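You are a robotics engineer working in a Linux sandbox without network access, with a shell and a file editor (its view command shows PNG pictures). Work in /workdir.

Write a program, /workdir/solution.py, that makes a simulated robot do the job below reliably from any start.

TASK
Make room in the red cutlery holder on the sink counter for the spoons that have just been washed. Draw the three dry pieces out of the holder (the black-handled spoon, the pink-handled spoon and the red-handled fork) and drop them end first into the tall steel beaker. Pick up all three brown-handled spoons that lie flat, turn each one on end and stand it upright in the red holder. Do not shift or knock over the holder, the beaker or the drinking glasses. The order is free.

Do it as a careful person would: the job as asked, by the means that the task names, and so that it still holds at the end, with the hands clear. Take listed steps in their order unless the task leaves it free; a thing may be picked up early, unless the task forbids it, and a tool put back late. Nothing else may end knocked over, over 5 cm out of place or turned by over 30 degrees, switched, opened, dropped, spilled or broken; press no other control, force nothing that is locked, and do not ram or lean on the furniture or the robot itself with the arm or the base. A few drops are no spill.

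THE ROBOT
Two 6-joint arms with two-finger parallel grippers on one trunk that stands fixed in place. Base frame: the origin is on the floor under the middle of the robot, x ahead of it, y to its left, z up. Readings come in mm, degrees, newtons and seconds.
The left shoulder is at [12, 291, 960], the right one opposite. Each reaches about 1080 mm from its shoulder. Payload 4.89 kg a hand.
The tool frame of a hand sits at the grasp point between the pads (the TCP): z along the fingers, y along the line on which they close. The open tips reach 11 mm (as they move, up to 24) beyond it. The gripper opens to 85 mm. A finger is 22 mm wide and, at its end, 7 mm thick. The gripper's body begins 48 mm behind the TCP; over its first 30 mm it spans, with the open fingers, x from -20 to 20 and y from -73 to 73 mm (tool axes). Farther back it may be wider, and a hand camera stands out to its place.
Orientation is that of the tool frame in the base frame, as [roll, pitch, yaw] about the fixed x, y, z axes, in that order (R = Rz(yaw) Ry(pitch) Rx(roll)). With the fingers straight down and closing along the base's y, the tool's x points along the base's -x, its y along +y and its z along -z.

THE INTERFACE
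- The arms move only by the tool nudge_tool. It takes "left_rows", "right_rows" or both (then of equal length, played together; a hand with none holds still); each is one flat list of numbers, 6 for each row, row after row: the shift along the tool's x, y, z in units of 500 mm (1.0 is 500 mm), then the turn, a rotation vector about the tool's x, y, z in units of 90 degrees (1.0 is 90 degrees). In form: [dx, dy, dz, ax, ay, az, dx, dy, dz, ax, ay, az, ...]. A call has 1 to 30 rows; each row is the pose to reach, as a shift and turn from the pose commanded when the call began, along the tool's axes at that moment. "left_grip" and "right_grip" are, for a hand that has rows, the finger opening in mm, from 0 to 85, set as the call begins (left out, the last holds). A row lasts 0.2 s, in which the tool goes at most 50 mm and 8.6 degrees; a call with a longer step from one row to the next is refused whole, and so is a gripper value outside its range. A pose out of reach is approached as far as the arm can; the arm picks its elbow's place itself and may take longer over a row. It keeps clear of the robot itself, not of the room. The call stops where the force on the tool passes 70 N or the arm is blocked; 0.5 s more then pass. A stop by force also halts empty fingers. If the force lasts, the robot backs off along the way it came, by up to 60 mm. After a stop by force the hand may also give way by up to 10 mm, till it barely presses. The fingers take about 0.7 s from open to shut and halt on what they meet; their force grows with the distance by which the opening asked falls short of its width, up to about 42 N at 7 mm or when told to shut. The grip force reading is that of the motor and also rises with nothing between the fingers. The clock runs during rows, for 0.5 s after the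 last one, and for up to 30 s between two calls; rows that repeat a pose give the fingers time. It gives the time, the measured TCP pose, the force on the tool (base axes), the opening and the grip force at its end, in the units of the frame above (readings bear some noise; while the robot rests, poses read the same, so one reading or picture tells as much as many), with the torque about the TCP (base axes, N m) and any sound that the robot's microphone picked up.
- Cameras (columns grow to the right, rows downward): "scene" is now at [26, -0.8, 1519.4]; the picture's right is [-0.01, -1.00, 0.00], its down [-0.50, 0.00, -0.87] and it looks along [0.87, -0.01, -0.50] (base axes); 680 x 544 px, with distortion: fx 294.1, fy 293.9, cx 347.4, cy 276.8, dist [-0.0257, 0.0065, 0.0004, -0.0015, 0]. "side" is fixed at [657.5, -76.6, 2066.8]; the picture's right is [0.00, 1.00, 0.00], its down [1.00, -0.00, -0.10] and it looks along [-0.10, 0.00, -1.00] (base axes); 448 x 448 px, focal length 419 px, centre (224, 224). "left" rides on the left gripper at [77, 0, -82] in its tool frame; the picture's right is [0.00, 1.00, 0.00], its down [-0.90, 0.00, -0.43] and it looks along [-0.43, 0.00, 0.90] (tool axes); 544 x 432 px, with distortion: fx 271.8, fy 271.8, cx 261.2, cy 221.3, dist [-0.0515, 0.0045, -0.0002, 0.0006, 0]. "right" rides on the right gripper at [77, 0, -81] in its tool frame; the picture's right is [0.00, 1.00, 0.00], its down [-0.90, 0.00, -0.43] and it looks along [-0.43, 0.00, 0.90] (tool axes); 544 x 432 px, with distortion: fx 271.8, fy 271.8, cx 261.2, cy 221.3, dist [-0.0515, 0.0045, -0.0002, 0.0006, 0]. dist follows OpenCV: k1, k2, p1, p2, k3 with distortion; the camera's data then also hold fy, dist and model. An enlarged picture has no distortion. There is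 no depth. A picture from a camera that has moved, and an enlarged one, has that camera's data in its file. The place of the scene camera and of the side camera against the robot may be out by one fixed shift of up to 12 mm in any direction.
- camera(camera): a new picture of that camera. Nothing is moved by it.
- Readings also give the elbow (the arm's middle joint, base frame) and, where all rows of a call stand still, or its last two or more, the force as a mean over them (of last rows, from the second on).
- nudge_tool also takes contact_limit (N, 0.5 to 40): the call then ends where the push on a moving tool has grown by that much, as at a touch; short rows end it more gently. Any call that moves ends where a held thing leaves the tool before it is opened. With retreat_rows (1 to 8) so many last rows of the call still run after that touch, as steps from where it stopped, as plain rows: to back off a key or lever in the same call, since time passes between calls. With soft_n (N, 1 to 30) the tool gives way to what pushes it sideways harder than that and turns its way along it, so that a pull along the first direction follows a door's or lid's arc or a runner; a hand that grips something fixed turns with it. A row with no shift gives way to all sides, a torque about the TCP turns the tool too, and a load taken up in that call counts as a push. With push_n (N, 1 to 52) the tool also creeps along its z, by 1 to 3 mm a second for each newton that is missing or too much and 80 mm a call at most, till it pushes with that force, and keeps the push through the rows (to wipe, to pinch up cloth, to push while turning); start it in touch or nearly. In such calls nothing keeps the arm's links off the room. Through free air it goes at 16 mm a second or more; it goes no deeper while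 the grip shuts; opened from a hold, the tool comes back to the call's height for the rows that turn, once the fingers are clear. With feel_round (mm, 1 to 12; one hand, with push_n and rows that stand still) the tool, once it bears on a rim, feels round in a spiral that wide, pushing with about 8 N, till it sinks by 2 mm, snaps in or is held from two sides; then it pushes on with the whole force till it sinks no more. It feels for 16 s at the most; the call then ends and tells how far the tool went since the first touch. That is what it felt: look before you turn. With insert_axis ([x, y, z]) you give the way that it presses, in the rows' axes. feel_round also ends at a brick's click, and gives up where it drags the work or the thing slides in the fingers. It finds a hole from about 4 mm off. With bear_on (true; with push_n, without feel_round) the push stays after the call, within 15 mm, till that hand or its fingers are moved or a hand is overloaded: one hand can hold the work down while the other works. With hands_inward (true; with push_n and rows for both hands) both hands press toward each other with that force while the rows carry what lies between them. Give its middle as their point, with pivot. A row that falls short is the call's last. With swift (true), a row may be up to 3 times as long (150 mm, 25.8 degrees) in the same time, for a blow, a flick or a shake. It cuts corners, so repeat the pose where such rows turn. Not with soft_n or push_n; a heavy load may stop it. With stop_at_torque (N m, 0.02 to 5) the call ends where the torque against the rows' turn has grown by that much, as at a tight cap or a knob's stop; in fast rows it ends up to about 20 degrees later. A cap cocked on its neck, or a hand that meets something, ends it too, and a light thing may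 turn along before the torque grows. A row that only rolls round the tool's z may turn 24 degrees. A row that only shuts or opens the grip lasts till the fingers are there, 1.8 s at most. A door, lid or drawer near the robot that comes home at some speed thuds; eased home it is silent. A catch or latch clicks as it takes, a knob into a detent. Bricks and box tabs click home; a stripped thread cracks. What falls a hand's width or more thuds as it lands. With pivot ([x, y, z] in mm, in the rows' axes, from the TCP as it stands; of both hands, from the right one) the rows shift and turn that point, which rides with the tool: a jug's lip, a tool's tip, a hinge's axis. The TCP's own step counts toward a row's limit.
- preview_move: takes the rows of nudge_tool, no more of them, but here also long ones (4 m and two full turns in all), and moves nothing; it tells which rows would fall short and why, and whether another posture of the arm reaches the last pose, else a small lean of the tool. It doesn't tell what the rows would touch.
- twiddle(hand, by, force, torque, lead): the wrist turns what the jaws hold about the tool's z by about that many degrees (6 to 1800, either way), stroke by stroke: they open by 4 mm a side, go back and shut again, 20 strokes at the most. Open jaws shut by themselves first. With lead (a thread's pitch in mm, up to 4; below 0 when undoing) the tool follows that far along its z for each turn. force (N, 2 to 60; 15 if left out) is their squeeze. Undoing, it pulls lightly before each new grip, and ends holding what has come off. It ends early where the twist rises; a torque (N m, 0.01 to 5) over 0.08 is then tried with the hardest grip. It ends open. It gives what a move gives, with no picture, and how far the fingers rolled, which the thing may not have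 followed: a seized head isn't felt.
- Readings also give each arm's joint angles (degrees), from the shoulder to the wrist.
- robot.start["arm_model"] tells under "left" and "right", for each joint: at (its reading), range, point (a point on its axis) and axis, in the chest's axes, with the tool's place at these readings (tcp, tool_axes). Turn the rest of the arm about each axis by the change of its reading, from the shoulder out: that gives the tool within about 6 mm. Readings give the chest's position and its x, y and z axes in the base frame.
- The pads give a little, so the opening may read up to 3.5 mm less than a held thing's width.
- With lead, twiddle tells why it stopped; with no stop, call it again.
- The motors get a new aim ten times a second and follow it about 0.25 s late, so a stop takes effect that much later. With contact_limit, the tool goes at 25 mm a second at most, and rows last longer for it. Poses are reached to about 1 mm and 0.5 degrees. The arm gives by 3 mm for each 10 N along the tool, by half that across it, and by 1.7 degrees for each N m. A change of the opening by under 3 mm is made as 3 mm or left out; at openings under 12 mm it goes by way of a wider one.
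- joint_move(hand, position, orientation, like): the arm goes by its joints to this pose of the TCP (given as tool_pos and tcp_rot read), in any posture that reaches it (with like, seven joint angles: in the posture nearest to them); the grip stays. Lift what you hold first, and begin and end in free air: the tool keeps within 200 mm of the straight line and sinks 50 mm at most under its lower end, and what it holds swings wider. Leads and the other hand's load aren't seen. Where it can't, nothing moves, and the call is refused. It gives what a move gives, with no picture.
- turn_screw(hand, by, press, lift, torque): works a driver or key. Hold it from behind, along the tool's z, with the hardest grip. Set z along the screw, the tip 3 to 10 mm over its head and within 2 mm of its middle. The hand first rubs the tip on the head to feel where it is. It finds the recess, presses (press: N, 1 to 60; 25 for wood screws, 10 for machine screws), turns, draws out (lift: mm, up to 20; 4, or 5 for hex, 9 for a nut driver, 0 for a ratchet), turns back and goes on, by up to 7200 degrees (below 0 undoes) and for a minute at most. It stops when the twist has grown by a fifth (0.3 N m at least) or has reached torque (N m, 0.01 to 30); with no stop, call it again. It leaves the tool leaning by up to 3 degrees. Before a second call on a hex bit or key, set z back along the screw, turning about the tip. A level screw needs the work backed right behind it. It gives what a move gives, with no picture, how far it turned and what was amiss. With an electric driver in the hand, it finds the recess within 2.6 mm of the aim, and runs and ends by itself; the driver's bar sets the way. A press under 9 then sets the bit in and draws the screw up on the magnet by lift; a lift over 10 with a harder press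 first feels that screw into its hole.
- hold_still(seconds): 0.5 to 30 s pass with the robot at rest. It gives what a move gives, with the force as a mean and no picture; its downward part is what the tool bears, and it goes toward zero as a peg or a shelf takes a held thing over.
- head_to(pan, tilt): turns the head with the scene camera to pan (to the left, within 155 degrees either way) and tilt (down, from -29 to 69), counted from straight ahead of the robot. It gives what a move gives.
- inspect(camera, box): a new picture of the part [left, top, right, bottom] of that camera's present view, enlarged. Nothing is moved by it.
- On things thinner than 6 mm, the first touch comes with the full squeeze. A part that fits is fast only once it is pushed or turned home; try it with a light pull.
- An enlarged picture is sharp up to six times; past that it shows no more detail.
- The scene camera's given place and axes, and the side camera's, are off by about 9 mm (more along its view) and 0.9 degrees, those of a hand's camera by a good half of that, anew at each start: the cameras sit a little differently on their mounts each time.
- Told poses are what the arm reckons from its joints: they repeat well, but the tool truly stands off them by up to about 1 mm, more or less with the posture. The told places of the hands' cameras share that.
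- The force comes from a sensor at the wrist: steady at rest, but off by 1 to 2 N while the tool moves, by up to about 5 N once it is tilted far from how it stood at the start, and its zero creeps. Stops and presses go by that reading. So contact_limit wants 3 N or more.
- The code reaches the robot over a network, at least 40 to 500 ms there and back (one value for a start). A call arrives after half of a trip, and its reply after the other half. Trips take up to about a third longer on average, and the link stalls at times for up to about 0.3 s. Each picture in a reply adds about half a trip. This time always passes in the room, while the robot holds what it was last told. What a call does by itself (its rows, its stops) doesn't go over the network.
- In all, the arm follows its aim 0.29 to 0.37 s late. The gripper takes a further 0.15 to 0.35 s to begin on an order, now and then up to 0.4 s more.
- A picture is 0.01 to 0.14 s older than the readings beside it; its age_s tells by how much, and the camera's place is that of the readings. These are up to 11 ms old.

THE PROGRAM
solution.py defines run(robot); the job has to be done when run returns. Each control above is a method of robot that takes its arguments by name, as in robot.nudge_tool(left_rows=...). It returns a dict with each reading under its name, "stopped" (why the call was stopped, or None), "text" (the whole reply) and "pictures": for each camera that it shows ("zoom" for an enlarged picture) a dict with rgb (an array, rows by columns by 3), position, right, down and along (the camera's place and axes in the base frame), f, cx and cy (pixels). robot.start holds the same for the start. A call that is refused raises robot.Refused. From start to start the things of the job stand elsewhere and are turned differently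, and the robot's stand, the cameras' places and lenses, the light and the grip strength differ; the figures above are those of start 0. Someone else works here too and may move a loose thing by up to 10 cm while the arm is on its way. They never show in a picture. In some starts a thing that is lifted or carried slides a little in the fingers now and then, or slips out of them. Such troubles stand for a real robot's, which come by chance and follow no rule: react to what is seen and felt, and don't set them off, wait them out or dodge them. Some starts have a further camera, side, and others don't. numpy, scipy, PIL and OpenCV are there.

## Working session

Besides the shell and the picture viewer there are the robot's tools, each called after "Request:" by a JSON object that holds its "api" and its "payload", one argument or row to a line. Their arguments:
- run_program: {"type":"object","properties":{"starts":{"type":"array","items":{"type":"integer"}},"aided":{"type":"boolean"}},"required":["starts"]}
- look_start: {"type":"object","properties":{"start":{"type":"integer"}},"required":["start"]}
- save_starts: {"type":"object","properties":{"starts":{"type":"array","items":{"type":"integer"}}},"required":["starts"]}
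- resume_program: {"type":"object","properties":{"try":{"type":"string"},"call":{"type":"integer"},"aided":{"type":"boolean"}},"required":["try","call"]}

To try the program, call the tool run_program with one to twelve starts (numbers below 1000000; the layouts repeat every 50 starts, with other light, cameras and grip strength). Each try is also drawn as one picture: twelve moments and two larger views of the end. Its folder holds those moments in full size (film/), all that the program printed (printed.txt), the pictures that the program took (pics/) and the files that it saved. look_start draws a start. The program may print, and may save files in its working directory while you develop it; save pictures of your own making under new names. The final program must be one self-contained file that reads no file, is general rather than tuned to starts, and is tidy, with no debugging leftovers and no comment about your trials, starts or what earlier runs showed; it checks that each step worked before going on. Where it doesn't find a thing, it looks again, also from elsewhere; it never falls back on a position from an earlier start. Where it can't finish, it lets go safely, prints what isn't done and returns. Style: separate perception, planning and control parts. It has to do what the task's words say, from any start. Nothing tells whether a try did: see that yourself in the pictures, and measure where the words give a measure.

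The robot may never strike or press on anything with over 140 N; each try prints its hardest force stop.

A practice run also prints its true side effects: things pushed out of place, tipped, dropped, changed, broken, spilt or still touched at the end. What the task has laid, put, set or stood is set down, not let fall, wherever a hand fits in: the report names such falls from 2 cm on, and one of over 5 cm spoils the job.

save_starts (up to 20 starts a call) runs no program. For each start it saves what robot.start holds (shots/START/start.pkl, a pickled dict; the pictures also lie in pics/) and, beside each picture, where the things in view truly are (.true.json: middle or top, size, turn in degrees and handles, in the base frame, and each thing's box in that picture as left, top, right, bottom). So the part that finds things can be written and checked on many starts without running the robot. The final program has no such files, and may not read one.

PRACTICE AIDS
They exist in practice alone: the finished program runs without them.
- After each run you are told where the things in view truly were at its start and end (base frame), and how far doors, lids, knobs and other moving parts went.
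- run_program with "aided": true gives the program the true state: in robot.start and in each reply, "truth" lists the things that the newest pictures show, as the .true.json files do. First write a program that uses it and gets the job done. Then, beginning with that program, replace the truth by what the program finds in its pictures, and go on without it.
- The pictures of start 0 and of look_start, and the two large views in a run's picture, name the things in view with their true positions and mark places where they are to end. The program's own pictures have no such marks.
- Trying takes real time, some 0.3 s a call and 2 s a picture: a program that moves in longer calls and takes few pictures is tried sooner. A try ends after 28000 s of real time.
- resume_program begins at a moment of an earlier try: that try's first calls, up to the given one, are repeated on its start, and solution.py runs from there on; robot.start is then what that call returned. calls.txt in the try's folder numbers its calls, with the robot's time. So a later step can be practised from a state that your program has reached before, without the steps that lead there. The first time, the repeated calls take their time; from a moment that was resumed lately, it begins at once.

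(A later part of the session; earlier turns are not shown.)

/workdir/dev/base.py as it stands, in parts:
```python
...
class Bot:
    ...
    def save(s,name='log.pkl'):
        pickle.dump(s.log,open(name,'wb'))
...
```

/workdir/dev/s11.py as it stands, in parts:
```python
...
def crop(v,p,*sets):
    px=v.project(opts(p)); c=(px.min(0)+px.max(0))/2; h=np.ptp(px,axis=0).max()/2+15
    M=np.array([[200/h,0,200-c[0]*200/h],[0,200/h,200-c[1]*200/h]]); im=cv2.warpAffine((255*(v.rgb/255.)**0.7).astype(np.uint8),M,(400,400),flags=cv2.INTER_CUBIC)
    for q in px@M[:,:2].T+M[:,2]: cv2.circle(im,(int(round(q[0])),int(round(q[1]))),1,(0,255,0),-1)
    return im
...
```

Request:
{"api": "run_program", "payload": {
  "starts": [36,37,38,39,40,41,42],
  "aided": false
}}

```text
start 36: the program ran to its end; ended at 431 s after 187 calls; force stops 0; side effects: none; picture: runs/034_start36/film.png
truly, at the start (base frame, mm): spoon middle [791.0, 1.0, 1011.0], turned -1.0 degrees; steel beaker middle [588.0, -104.0, 995.0], turned 87.0 degrees; fork middle [823.0, 3.0, 1016.0], turned 0.0 degrees; spoon middle [804.0, 38.0, 1013.0], turned 16.0 degrees; spoon middle [660.0, 324.0, 927.0], turned 96.0 degrees; cutlery holder top [790.0, 20.0, 924.0], turned -90.0 degrees; spoon middle [580.0, 60.0, 924.0], turned 0.0 degrees; spoon middle [599.0, -12.0, 924.0], turned -179.0 degrees
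truly, at the end (base frame, mm): spoon middle [615.0, -113.0, 1015.0], turned -17.0 degrees; steel beaker middle [588.0, -104.0, 995.0], turned 88.0 degrees; fork middle [597.0, -106.0, 1015.0], turned -15.0 degrees; spoon middle [611.0, -97.0, 1015.0], turned -16.0 degrees; spoon middle [812.0, 69.0, 1014.0], turned -1.0 degrees; cutlery holder top [790.0, 20.0, 924.0], turned -90.0 degrees; spoon middle [805.0, 51.0, 1014.0], turned -5.0 degrees; spoon middle [816.0, -27.0, 1015.0], turned 0.0 degrees
Done.

start 37: the program ran to its end; ended at 555 s after 218 calls; force stops 0; side effects: none; picture: runs/034_start37/film.png
truly, at the start (base frame, mm): spoon middle [741.0, 1.0, 1011.0], turned -1.0 degrees; steel beaker middle [572.0, -455.0, 995.0], turned 46.0 degrees; fork middle [773.0, 3.0, 1016.0], turned 0.0 degrees; spoon middle [754.0, 39.0, 1013.0], turned 16.0 degrees; spoon middle [690.0, 423.0, 927.0], turned 144.0 degrees; cutlery holder top [740.0, 20.0, 924.0], turned -90.0 degrees; spoon middle [530.0, 60.0, 924.0], turned 0.0 degrees; spoon middle [556.0, -51.0, 924.0], turned -19.0 degrees; drinking glass middle [760.0, -227.0, 970.0], turned -90.0 degrees; cutlery holder middle [740.0, 20.0, 1002.0], turned -90.0 degrees
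truly, at the end (base frame, mm): spoon middle [588.0, -478.0, 1015.0], turned -53.0 degrees; steel beaker middle [572.0, -455.0, 995.0], turned 46.0 degrees; fork middle [590.0, -452.0, 1014.0], turned -6.0 degrees; spoon middle [595.0, -462.0, 1015.0], turned -51.0 degrees; spoon middle [765.0, 68.0, 1015.0], turned 0.0 degrees; cutlery holder top [740.0, 20.0, 924.0], turned -90.0 degrees; spoon middle [762.0, -26.0, 1014.0], turned 5.0 degrees; spoon middle [756.0, 53.0, 1014.0], turned 1.0 degrees
truly, parts that move: kitchen tap handle turns from 0 (shut) to 90 (open) degrees: -0 at the start, -0 to -0 on the way, -0 at the end; kitchen tap spout turns from -30 (shut) to 30 (open) degrees: 0 at the start, 0 to 0 on the way, 0 at the end
Setback: the fingers closed to 0 mm instead of 30 mm
Done.

start 38: the program ran to its end; ended at 436 s after 179 calls; force stops 0; side effects: none; picture: runs/034_start38/film.png
truly, at the start (base frame, mm): spoon middle [791.0, 1.0, 1011.0], turned -1.0 degrees; steel beaker middle [523.0, -444.0, 995.0], turned 176.0 degrees; fork middle [823.0, 3.0, 1016.0], turned 0.0 degrees; spoon middle [804.0, 39.0, 1013.0], turned 16.0 degrees; spoon middle [788.0, 361.0, 927.0], turned 147.0 degrees; spoon middle [508.0, 130.0, 924.0], turned -89.0 degrees; spoon middle [606.0, -113.0, 924.0], turned -126.0 degrees
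truly, at the end (base frame, mm): spoon middle [538.0, -465.0, 1015.0], turned -46.0 degrees; steel beaker middle [523.0, -444.0, 995.0], turned 177.0 degrees; fork middle [534.0, -452.0, 1014.0], turned -32.0 degrees; spoon middle [550.0, -442.0, 1015.0], turned -27.0 degrees; spoon middle [813.0, 64.0, 1015.0], turned -11.0 degrees; cutlery holder top [790.0, 20.0, 924.0], turned -90.0 degrees; spoon middle [804.0, 50.0, 1014.0], turned -3.0 degrees; spoon middle [815.0, -29.0, 1015.0], turned 0.0 degrees
truly, parts that move: kitchen tap handle turns from 0 (shut) to 90 (open) degrees: -0 at the start, -0 to -0 on the way, -0 at the end
Done.

start 39: the program ran to its end; ended at 448 s after 204 calls; force stops 0; side effects: none; picture: runs/034_start39/film.png
truly, at the start (base frame, mm): spoon middle [791.0, 1.0, 1011.0], turned -1.0 degrees; steel beaker middle [536.0, -257.0, 995.0], turned 153.0 degrees; fork middle [823.0, 3.0, 1016.0], turned 0.0 degrees; spoon middle [804.0, 38.0, 1013.0], turned 16.0 degrees; spoon middle [643.0, 424.0, 927.0], turned 104.0 degrees; cutlery holder top [790.0, 20.0, 924.0], turned -90.0 degrees; spoon middle [580.0, 60.0, 924.0], turned 0.0 degrees; spoon middle [545.0, -84.0, 924.0], turned -133.0 degrees
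truly, at the end (base frame, mm): spoon middle [561.0, -269.0, 1015.0], turned -22.0 degrees; steel beaker middle [536.0, -257.0, 995.0], turned 153.0 degrees; fork middle [545.0, -259.0, 1015.0], turned -29.0 degrees; spoon middle [559.0, -254.0, 1015.0], turned -30.0 degrees; spoon middle [816.0, 68.0, 1015.0], turned 0.0 degrees; cutlery holder top [790.0, 20.0, 924.0], turned -90.0 degrees; spoon middle [817.0, -29.0, 1015.0], turned 0.0 degrees; spoon middle [806.0, 54.0, 1015.0], turned 2.0 degrees
truly, parts that move: kitchen tap handle turns from 0 (shut) to 90 (open) degrees: -0 at the start, -0 to -0 on the way, -0 at the end
Done.

start 40: the program ran to its end; ended at 489 s after 219 calls; force stops 0; side effects: none; picture: runs/034_start40/film.png
truly, at the start (base frame, mm): spoon middle [841.0, 51.0, 1011.0], turned -1.0 degrees; steel beaker middle [643.0, -183.0, 995.0], turned 6.0 degrees; fork middle [873.0, 53.0, 1016.0], turned 0.0 degrees; spoon middle [854.0, 88.0, 1013.0], turned 16.0 degrees; spoon middle [855.0, 348.0, 927.0], turned -23.0 degrees; cutlery holder top [840.0, 70.0, 924.0], turned -90.0 degrees; spoon middle [630.0, 110.0, 924.0], turned 0.0 degrees; spoon middle [608.0, 7.0, 924.0], turned 37.0 degrees
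truly, at the end (base frame, mm): spoon middle [670.0, -189.0, 1015.0], turned -13.0 degrees; steel beaker middle [643.0, -183.0, 995.0], turned 6.0 degrees; fork middle [652.0, -198.0, 1013.0], turned -45.0 degrees; spoon middle [665.0, -174.0, 1015.0], turned -11.0 degrees; spoon middle [855.0, 102.0, 1014.0], turned 1.0 degrees; cutlery holder top [840.0, 70.0, 924.0], turned -90.0 degrees; spoon middle [866.0, 117.0, 1015.0], turned 0.0 degrees; spoon middle [866.0, 21.0, 1015.0], turned 0.0 degrees
truly, parts that move: kitchen tap handle turns from 0 (shut) to 90 (open) degrees: -0 at the start, -0 to -0 on the way, -0 at the end
Done.

start 41: the program ran to its end; ended at 656 s after 269 calls; force stops 0; side effects: none; picture: runs/034_start41/film.png
truly, at the start (base frame, mm): spoon middle [741.0, 1.0, 1011.0], turned -1.0 degrees; steel beaker middle [576.0, -176.0, 995.0], turned -68.0 degrees; fork middle [773.0, 3.0, 1016.0], turned 0.0 degrees; spoon middle [754.0, 38.0, 1013.0], turned 16.0 degrees; spoon middle [681.0, 379.0, 927.0], turned -29.0 degrees; spoon middle [530.0, 60.0, 924.0], turned 0.0 degrees; spoon middle [552.0, -30.0, 924.0], turned 26.0 degrees
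truly, at the end (base frame, mm): spoon middle [600.0, -188.0, 1015.0], turned -18.0 degrees; steel beaker middle [576.0, -176.0, 995.0], turned -68.0 degrees; fork middle [584.0, -182.0, 1015.0], turned -30.0 degrees; spoon middle [598.0, -170.0, 1015.0], turned -19.0 degrees; spoon middle [757.0, 53.0, 1015.0], turned -1.0 degrees; spoon middle [766.0, 67.0, 1015.0], turned -3.0 degrees; spoon middle [765.0, -28.0, 1015.0], turned 0.0 degrees
truly, parts that move: kitchen tap handle turns from 0 (shut) to 90 (open) degrees: -0 at the start, -0 to -0 on the way, -0 at the end; kitchen tap spout turns from -30 (shut) to 30 (open) degrees: 0 at the start, 0 to 0 on the way, 0 at the end
Setback: the fingers closed to 0 mm instead of 14 mm
Setback: a spoon slipped out of the fingers
Done.

start 42: the program ran to its end; ended at 511 s after 222 calls; force stops 0; side effects: none; picture: runs/034_start42/film.png
truly, at the start (base frame, mm): spoon middle [791.0, 1.0, 1011.0], turned -1.0 degrees; steel beaker middle [579.0, -451.0, 995.0], turned -168.0 degrees; fork middle [823.0, 3.0, 1016.0], turned 0.0 degrees; spoon middle [804.0, 38.0, 1013.0], turned 16.0 degrees; spoon middle [799.0, 249.0, 927.0], turned 17.0 degrees; cutlery holder top [790.0, 20.0, 924.0], turned -90.0 degrees; spoon middle [580.0, 60.0, 924.0], turned 0.0 degrees; spoon middle [568.0, -77.0, 924.0], turned 52.0 degrees
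truly, at the end (base frame, mm): spoon middle [597.0, -468.0, 1015.0], turned -39.0 degrees; steel beaker middle [579.0, -451.0, 995.0], turned -168.0 degrees; fork middle [587.0, -458.0, 1015.0], turned -31.0 degrees; spoon middle [603.0, -447.0, 1015.0], turned -25.0 degrees; spoon middle [806.0, 53.0, 1014.0], turned 5.0 degrees; cutlery holder top [790.0, 20.0, 924.0], turned -90.0 degrees; spoon middle [815.0, 67.0, 1015.0], turned 0.0 degrees; spoon middle [810.0, -28.0, 1014.0], turned 2.0 degrees
Setback: the fingers closed to 0 mm instead of 14 mm
Setback: a piece is not where it was seen
Done.
```

View /workdir/runs/034_start41/film.png

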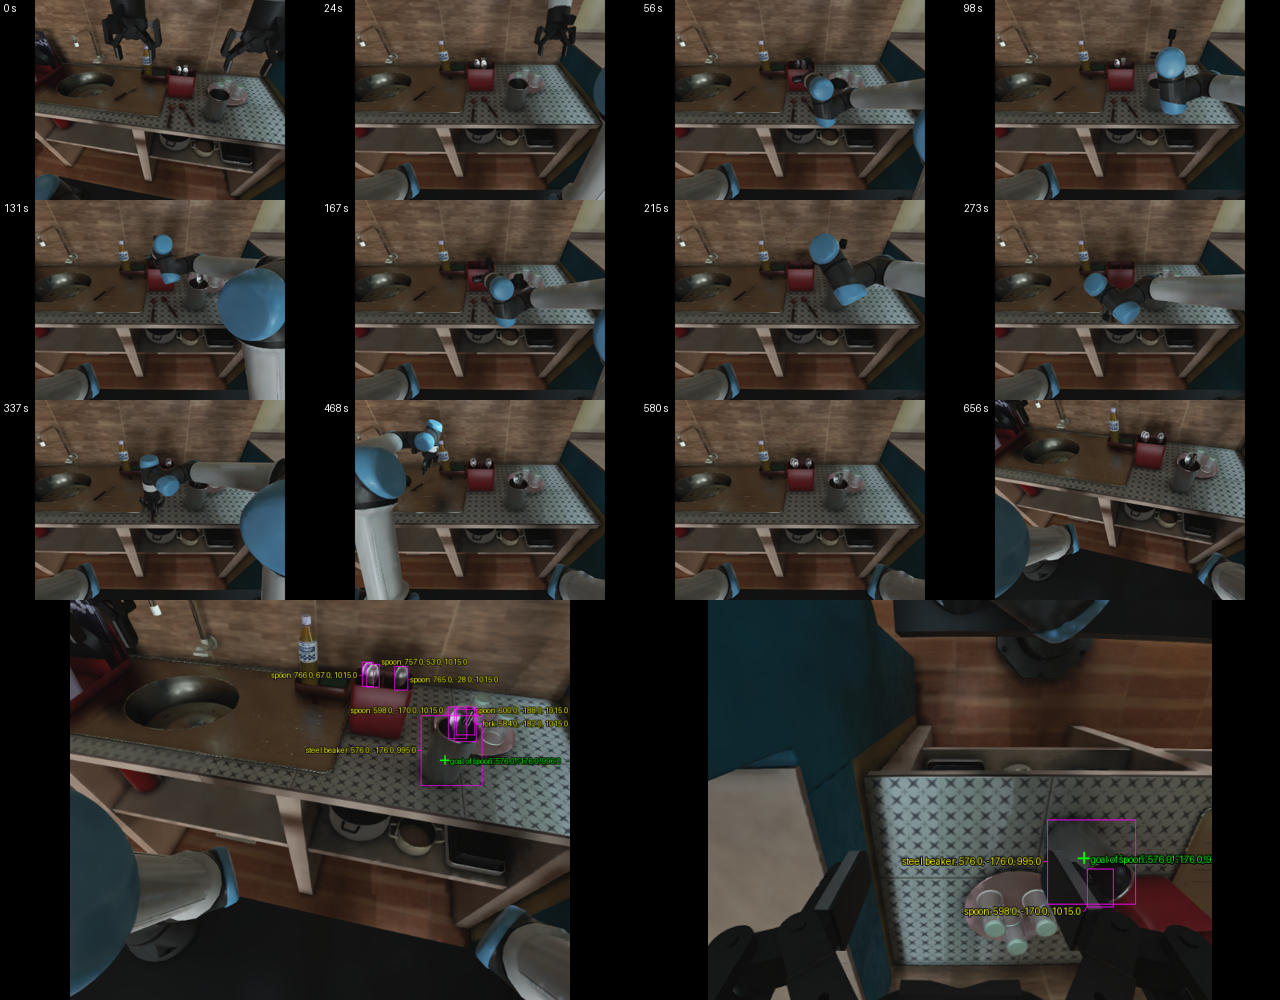

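View /workdir/runs/034_start37/film.png

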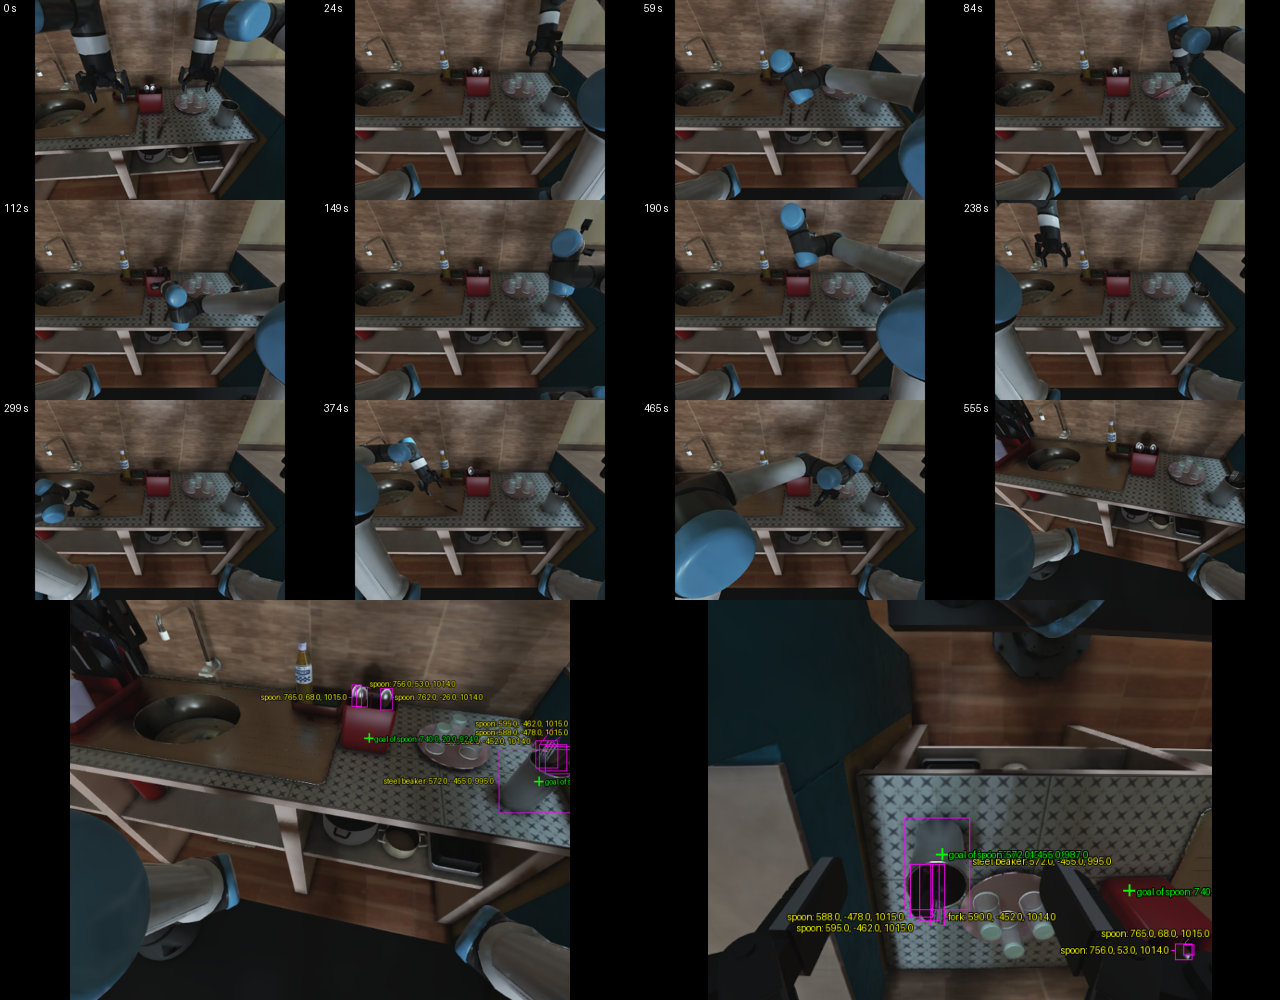

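Request:
{"api": "run_program", "payload": {
  "starts": [43,44,45,46,47,48,49],
  "aided": false
}}

```text
start 43: the program ran to its end; ended at 458 s after 206 calls; force stops 0; side effects: none; picture: runs/035_start43/film.png
truly, at the start (base frame, mm): spoon middle [791.0, 1.0, 1011.0], turned -1.0 degrees; steel beaker middle [563.0, -426.0, 995.0], turned 35.0 degrees; fork middle [823.0, 3.0, 1016.0], turned 0.0 degrees; spoon middle [804.0, 39.0, 1013.0], turned 16.0 degrees; spoon middle [814.0, 224.0, 927.0], turned -141.0 degrees; cutlery holder top [790.0, 20.0, 924.0], turned -90.0 degrees; spoon middle [612.0, 44.0, 924.0], turned 171.0 degrees; spoon middle [542.0, -96.0, 924.0], turned -53.0 degrees
truly, at the end (base frame, mm): spoon middle [582.0, -446.0, 1015.0], turned -44.0 degrees; steel beaker middle [563.0, -426.0, 995.0], turned 35.0 degrees; fork middle [568.0, -432.0, 1015.0], turned -36.0 degrees; spoon middle [582.0, -424.0, 1013.0], turned -48.0 degrees; spoon middle [805.0, 52.0, 1015.0], turned 0.0 degrees; spoon middle [811.0, 69.0, 1014.0], turned 0.0 degrees; spoon middle [816.0, -27.0, 1015.0], turned 1.0 degrees
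truly, parts that move: kitchen tap handle turns from 0 (shut) to 90 (open) degrees: -0 at the start, -0 to -0 on the way, -0 at the end; kitchen tap spout turns from -30 (shut) to 30 (open) degrees: 0 at the start, 0 to 0 on the way, 0 at the end
Setback: the fingers closed to 0 mm instead of 30 mm
Done.

start 44: the program ran to its end; ended at 589 s after 253 calls; force stops 0; side effects: none; picture: runs/035_start44/film.png
truly, at the start (base frame, mm): spoon middle [741.0, -49.0, 1011.0], turned -1.0 degrees; steel beaker middle [559.0, -453.0, 995.0], turned 74.0 degrees; fork middle [773.0, -47.0, 1016.0], turned 0.0 degrees; spoon middle [754.0, -12.0, 1013.0], turned 16.0 degrees; spoon middle [658.0, 183.0, 927.0], turned -111.0 degrees; spoon middle [491.0, -15.0, 924.0], turned -43.0 degrees; spoon middle [534.0, -147.0, 924.0], turned -11.0 degrees; drinking glass middle [760.0, -277.0, 970.0], turned -90.0 degrees
truly, at the end (base frame, mm): spoon middle [573.0, -475.0, 1015.0], turned -52.0 degrees; steel beaker middle [559.0, -453.0, 995.0], turned 74.0 degrees; fork middle [569.0, -457.0, 1015.0], turned -27.0 degrees; spoon middle [583.0, -458.0, 1015.0], turned -46.0 degrees; spoon middle [754.0, -1.0, 1014.0], turned -5.0 degrees; spoon middle [761.0, 15.0, 1014.0], turned -6.0 degrees; spoon middle [766.0, -77.0, 1015.0], turned 0.0 degrees
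truly, parts that move: kitchen tap handle turns from 0 (shut) to 90 (open) degrees: -0 at the start, -0 to -0 on the way, -0 at the end; kitchen tap spout turns from -30 (shut) to 30 (open) degrees: 0 at the start, 0 to 0 on the way, 0 at the end
Setback: a fork slipped out of the fingers
Setback: a spoon slipped out of the fingers
Done.

start 45: the program ran to its end; ended at 536 s after 247 calls; force stops 0; side effects: none; picture: runs/035_start45/film.png
truly, at the start (base frame, mm): spoon middle [841.0, 51.0, 1011.0], turned -1.0 degrees; steel beaker middle [604.0, -294.0, 995.0], turned -32.0 degrees; fork middle [873.0, 53.0, 1016.0], turned 0.0 degrees; spoon middle [854.0, 88.0, 1013.0], turned 16.0 degrees; spoon middle [701.0, 361.0, 927.0], turned 21.0 degrees; spoon middle [658.0, 106.0, 924.0], turned -13.0 degrees; spoon middle [608.0, -105.0, 924.0], turned 174.0 degrees
truly, at the end (base frame, mm): spoon middle [628.0, -311.0, 1016.0], turned -31.0 degrees; steel beaker middle [604.0, -294.0, 995.0], turned -32.0 degrees; fork middle [612.0, -297.0, 1015.0], turned -33.0 degrees; spoon middle [627.0, -296.0, 1015.0], turned -34.0 degrees; spoon middle [863.0, 114.0, 1015.0], turned -6.0 degrees; spoon middle [855.0, 102.0, 1014.0], turned 3.0 degrees; spoon middle [867.0, 22.0, 1015.0], turned 0.0 degrees
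truly, parts that move: kitchen tap handle turns from 0 (shut) to 90 (open) degrees: -0 at the start, -0 to -0 on the way, -0 at the end; kitchen tap spout turns from -30 (shut) to 30 (open) degrees: 0 at the start, 0 to 0 on the way, 0 at the end
Setback: a spoon slipped out of the fingers
Setback: a spoon slipped out of the fingers
Done.

start 46: the program ran to its end; ended at 401 s after 191 calls; force stops 0; side effects: none; picture: runs/035_start46/film.png
truly, at the start (base frame, mm): spoon middle [841.0, 1.0, 1011.0], turned -1.0 degrees; steel beaker middle [603.0, -387.0, 995.0], turned 36.0 degrees; fork middle [873.0, 3.0, 1016.0], turned 0.0 degrees; spoon middle [854.0, 38.0, 1013.0], turned 16.0 degrees; spoon middle [814.0, 310.0, 927.0], turned 118.0 degrees; cutlery holder top [840.0, 20.0, 924.0], turned -90.0 degrees; spoon middle [643.0, 42.0, 924.0], turned 169.0 degrees; spoon middle [561.0, -183.0, 924.0], turned -91.0 degrees
truly, at the end (base frame, mm): spoon middle [622.0, -404.0, 1015.0], turned -33.0 degrees; steel beaker middle [603.0, -387.0, 995.0], turned 36.0 degrees; fork middle [612.0, -392.0, 1014.0], turned -30.0 degrees; spoon middle [626.0, -386.0, 1015.0], turned -35.0 degrees; spoon middle [866.0, 67.0, 1015.0], turned -6.0 degrees; cutlery holder top [840.0, 20.0, 924.0], turned -90.0 degrees; spoon middle [861.0, -28.0, 1014.0], turned 0.0 degrees; spoon middle [854.0, -10.0, 1014.0], turned 2.0 degrees
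truly, parts that move: kitchen tap handle turns from 0 (shut) to 90 (open) degrees: -0 at the start, -0 to -0 on the way, -0 at the end
Done.

start 47: the program ran to its end; ended at 502 s after 223 calls; force stops 0; side effects: none; picture: runs/035_start47/film.png
truly, at the start (base frame, mm): spoon middle [841.0, 1.0, 1011.0], turned -1.0 degrees; steel beaker middle [587.0, -327.0, 995.0], turned 88.0 degrees; fork middle [873.0, 3.0, 1016.0], turned 0.0 degrees; spoon middle [854.0, 39.0, 1013.0], turned 16.0 degrees; spoon middle [782.0, 269.0, 927.0], turned 38.0 degrees; spoon middle [630.0, 60.0, 924.0], turned 0.0 degrees; spoon middle [621.0, -44.0, 924.0], turned -17.0 degrees
truly, at the end (base frame, mm): spoon middle [607.0, -344.0, 1015.0], turned -38.0 degrees; steel beaker middle [587.0, -327.0, 995.0], turned 88.0 degrees; fork middle [596.0, -331.0, 1015.0], turned -28.0 degrees; spoon middle [611.0, -323.0, 1015.0], turned -24.0 degrees; spoon middle [855.0, 50.0, 1014.0], turned -3.0 degrees; cutlery holder top [840.0, 20.0, 924.0], turned -90.0 degrees; spoon middle [861.0, 69.0, 1014.0], turned -1.0 degrees; spoon middle [862.0, -27.0, 1014.0], turned 1.0 degrees
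Done.

start 48: the program ran to its end; ended at 475 s after 199 calls; force stops 0; side effects: none; picture: runs/035_start48/film.png
truly, at the start (base frame, mm): spoon middle [841.0, 1.0, 1011.0], turned -1.0 degrees; steel beaker middle [658.0, -415.0, 995.0], turned -141.0 degrees; fork middle [873.0, 3.0, 1016.0], turned 0.0 degrees; spoon middle [854.0, 38.0, 1013.0], turned 16.0 degrees; spoon middle [693.0, 331.0, 927.0], turned 43.0 degrees; spoon middle [647.0, 99.0, 924.0], turned -176.0 degrees; spoon middle [598.0, -66.0, 924.0], turned -55.0 degrees
truly, at the end (base frame, mm): spoon middle [681.0, -432.0, 1015.0], turned -36.0 degrees; steel beaker middle [658.0, -415.0, 995.0], turned -141.0 degrees; fork middle [668.0, -419.0, 1015.0], turned -28.0 degrees; spoon middle [683.0, -412.0, 1015.0], turned -25.0 degrees; spoon middle [856.0, 54.0, 1015.0], turned 6.0 degrees; cutlery holder top [840.0, 20.0, 924.0], turned -90.0 degrees; spoon middle [866.0, 68.0, 1015.0], turned 0.0 degrees; spoon middle [866.0, -28.0, 1015.0], turned 0.0 degrees
truly, parts that move: kitchen tap handle turns from 0 (shut) to 90 (open) degrees: -0 at the start, -0 to -0 on the way, -0 at the end
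Setback: the fingers closed to 0 mm instead of 30 mm
Done.

start 49: the program ran to its end; ended at 477 s after 197 calls; force stops 0; side effects: none; picture: runs/035_start49/film.png
truly, at the start (base frame, mm): spoon middle [841.0, 1.0, 1011.0], turned -1.0 degrees; steel beaker middle [612.0, -321.0, 995.0], turned -53.0 degrees; fork middle [873.0, 3.0, 1016.0], turned 0.0 degrees; spoon middle [854.0, 38.0, 1013.0], turned 16.0 degrees; spoon middle [841.0, 223.0, 927.0], turned 69.0 degrees; spoon middle [680.0, 64.0, 924.0], turned 164.0 degrees; spoon middle [632.0, -72.0, 924.0], turned 136.0 degrees
truly, at the end (base frame, mm): spoon middle [634.0, -336.0, 1015.0], turned -30.0 degrees; steel beaker middle [612.0, -321.0, 995.0], turned -53.0 degrees; fork middle [636.0, -319.0, 1015.0], turned -31.0 degrees; spoon middle [622.0, -324.0, 1015.0], turned -27.0 degrees; spoon middle [856.0, 52.0, 1015.0], turned 1.0 degrees; cutlery holder top [840.0, 20.0, 924.0], turned -90.0 degrees; spoon middle [866.0, 66.0, 1015.0], turned 0.0 degrees; spoon middle [862.0, -25.0, 1014.0], turned 6.0 degrees
Setback: a spoon slipped out of the fingers
Setback: a spoon slipped out of the fingers
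Done.
```

View /workdir/runs/035_start44/film.png

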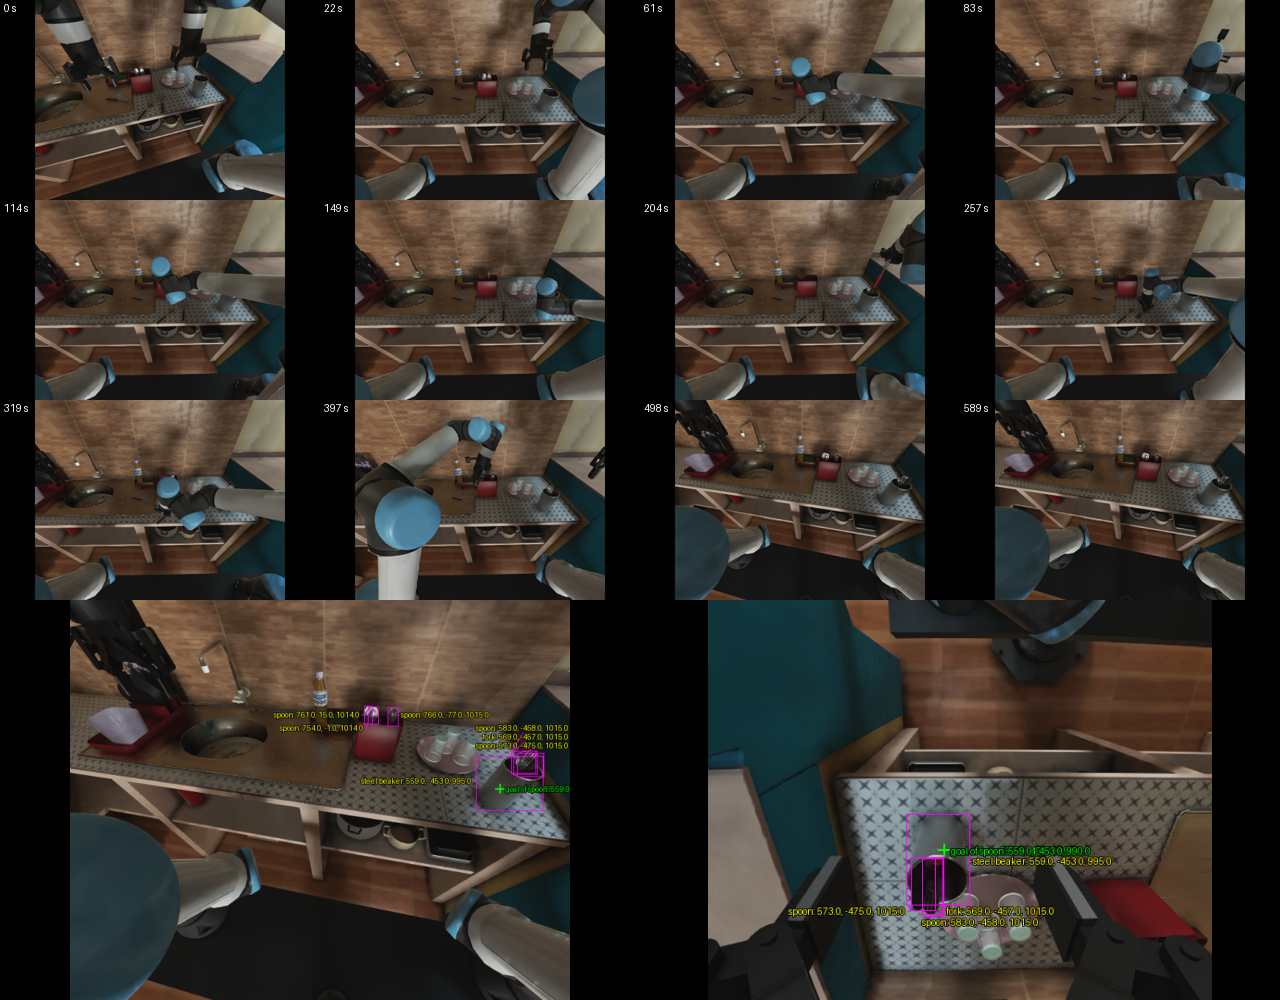

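```bash
cd /workdir && cmp solution.py runs/035_start49/solution.py && cmp solution.py runs/033_start30/solution.py && echo same; grep -H Setback runs/03[345]_*/printed.txt; grep -L "^Done" runs/03[345]_*/printed.txt
python3 - <<'E'
import glob
from PIL import Image, ImageDraw
rs=sorted(glob.glob('/workdir/runs/03[345]_*'),key=lambda r:int(r.split('start')[-1]))
S=Image.new('RGB',(4*400,5*250))
for k,r in enumerate(rs):
    im=Image.open(r+'/film.png').crop((170,600,570,850)); ImageDraw.Draw(im).text((4,4),r[-7:],fill='white')
    S.paste(im,(k%4*400,k//4*250))
S.save('/tmp/ends.png')
E
```

```text
same
runs/033_start30/printed.txt:Setback: a fork slipped out of the fingers
runs/033_start31/printed.txt:Setback: a piece is not where it was seen
runs/033_start32/printed.txt:Setback: a piece is not where it was seen
runs/034_start37/printed.txt:Setback: the fingers closed to 0 mm instead of 30 mm
runs/034_start41/printed.txt:Setback: the fingers closed to 0 mm instead of 14 mm
runs/034_start41/printed.txt:Setback: a spoon slipped out of the fingers
runs/034_start42/printed.txt:Setback: the fingers closed to 0 mm instead of 14 mm
runs/034_start42/printed.txt:Setback: a piece is not where it was seen
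runs/035_start43/printed.txt:Setback: the fingers closed to 0 mm instead of 30 mm
runs/035_start44/printed.txt:Setback: a fork slipped out of the fingers
runs/035_start44/printed.txt:Setback: a spoon slipped out of the fingers
runs/035_start45/printed.txt:Setback: a spoon slipped out of the fingers
runs/035_start45/printed.txt:Setback: a spoon slipped out of the fingers
runs/035_start48/printed.txt:Setback: the fingers closed to 0 mm instead of 30 mm
runs/035_start49/printed.txt:Setback: a spoon slipped out of the fingers
runs/035_start49/printed.txt:Setback: a spoon slipped out of the fingers
```

View /tmp/ends.png

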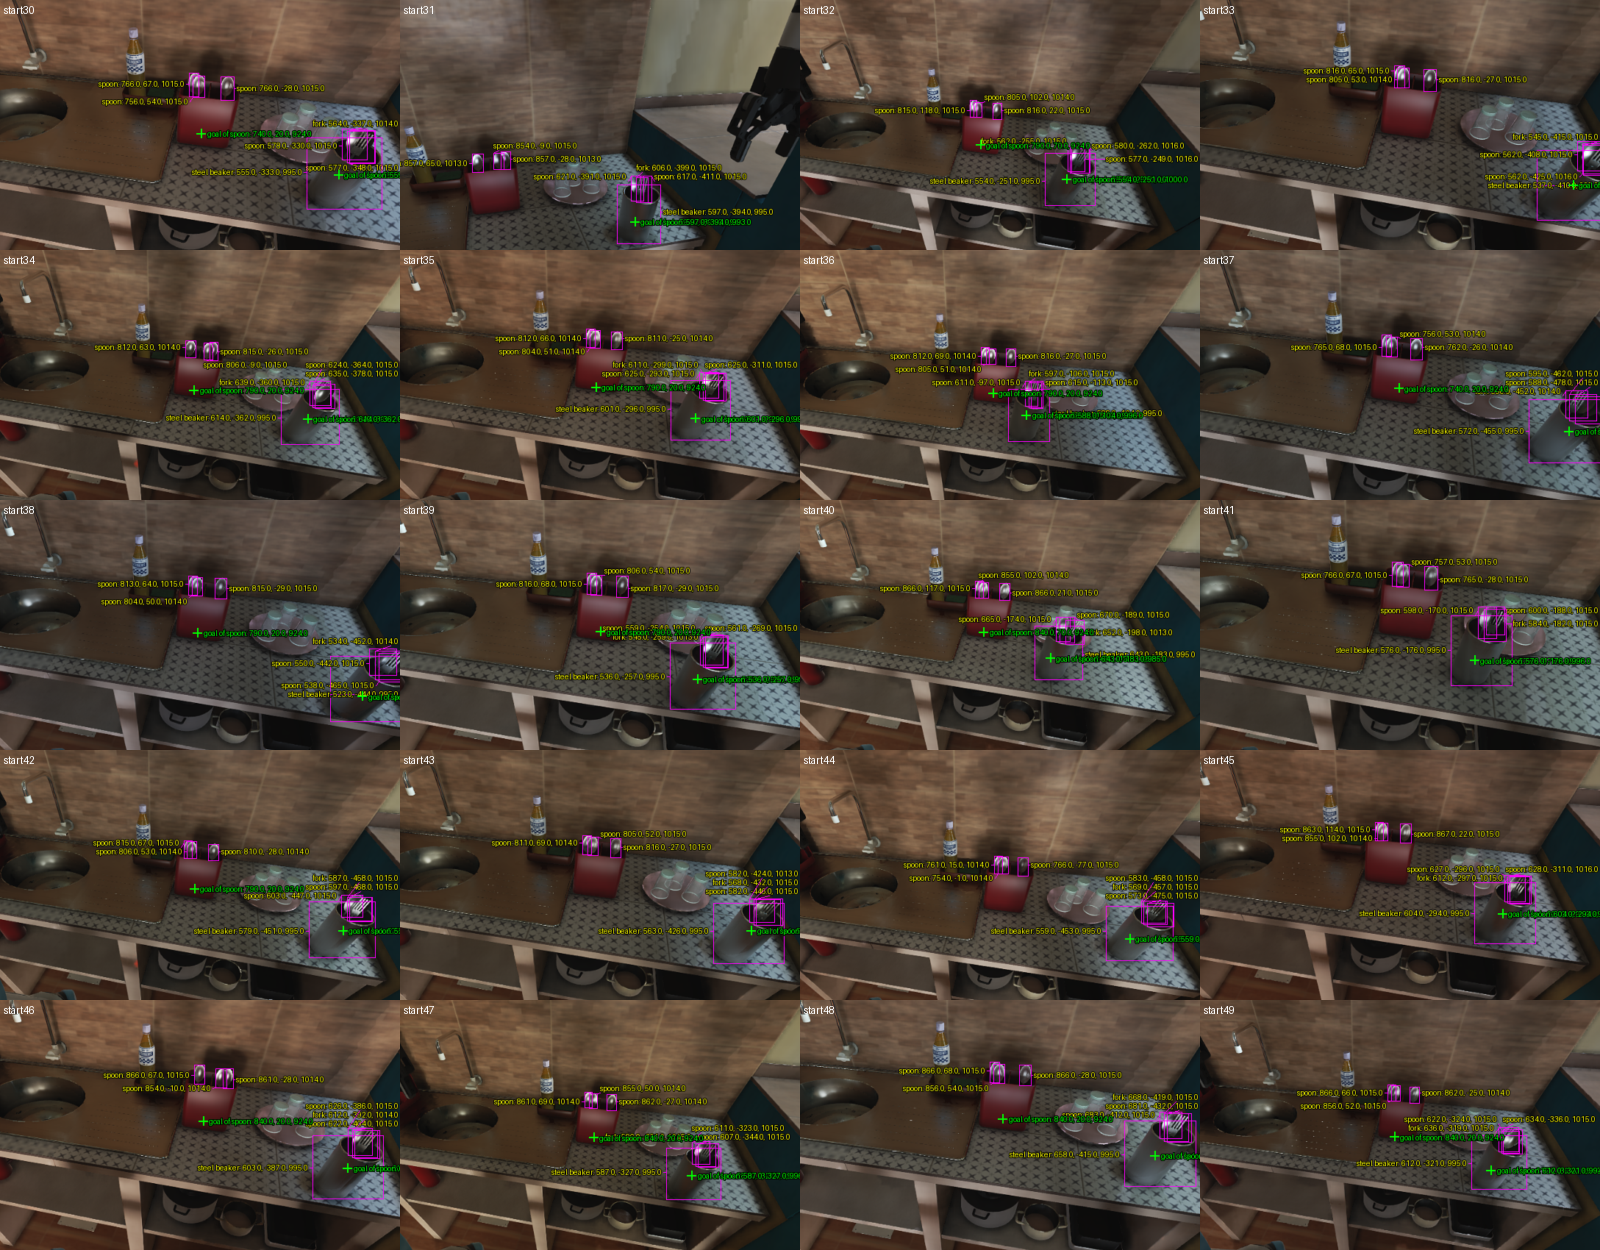

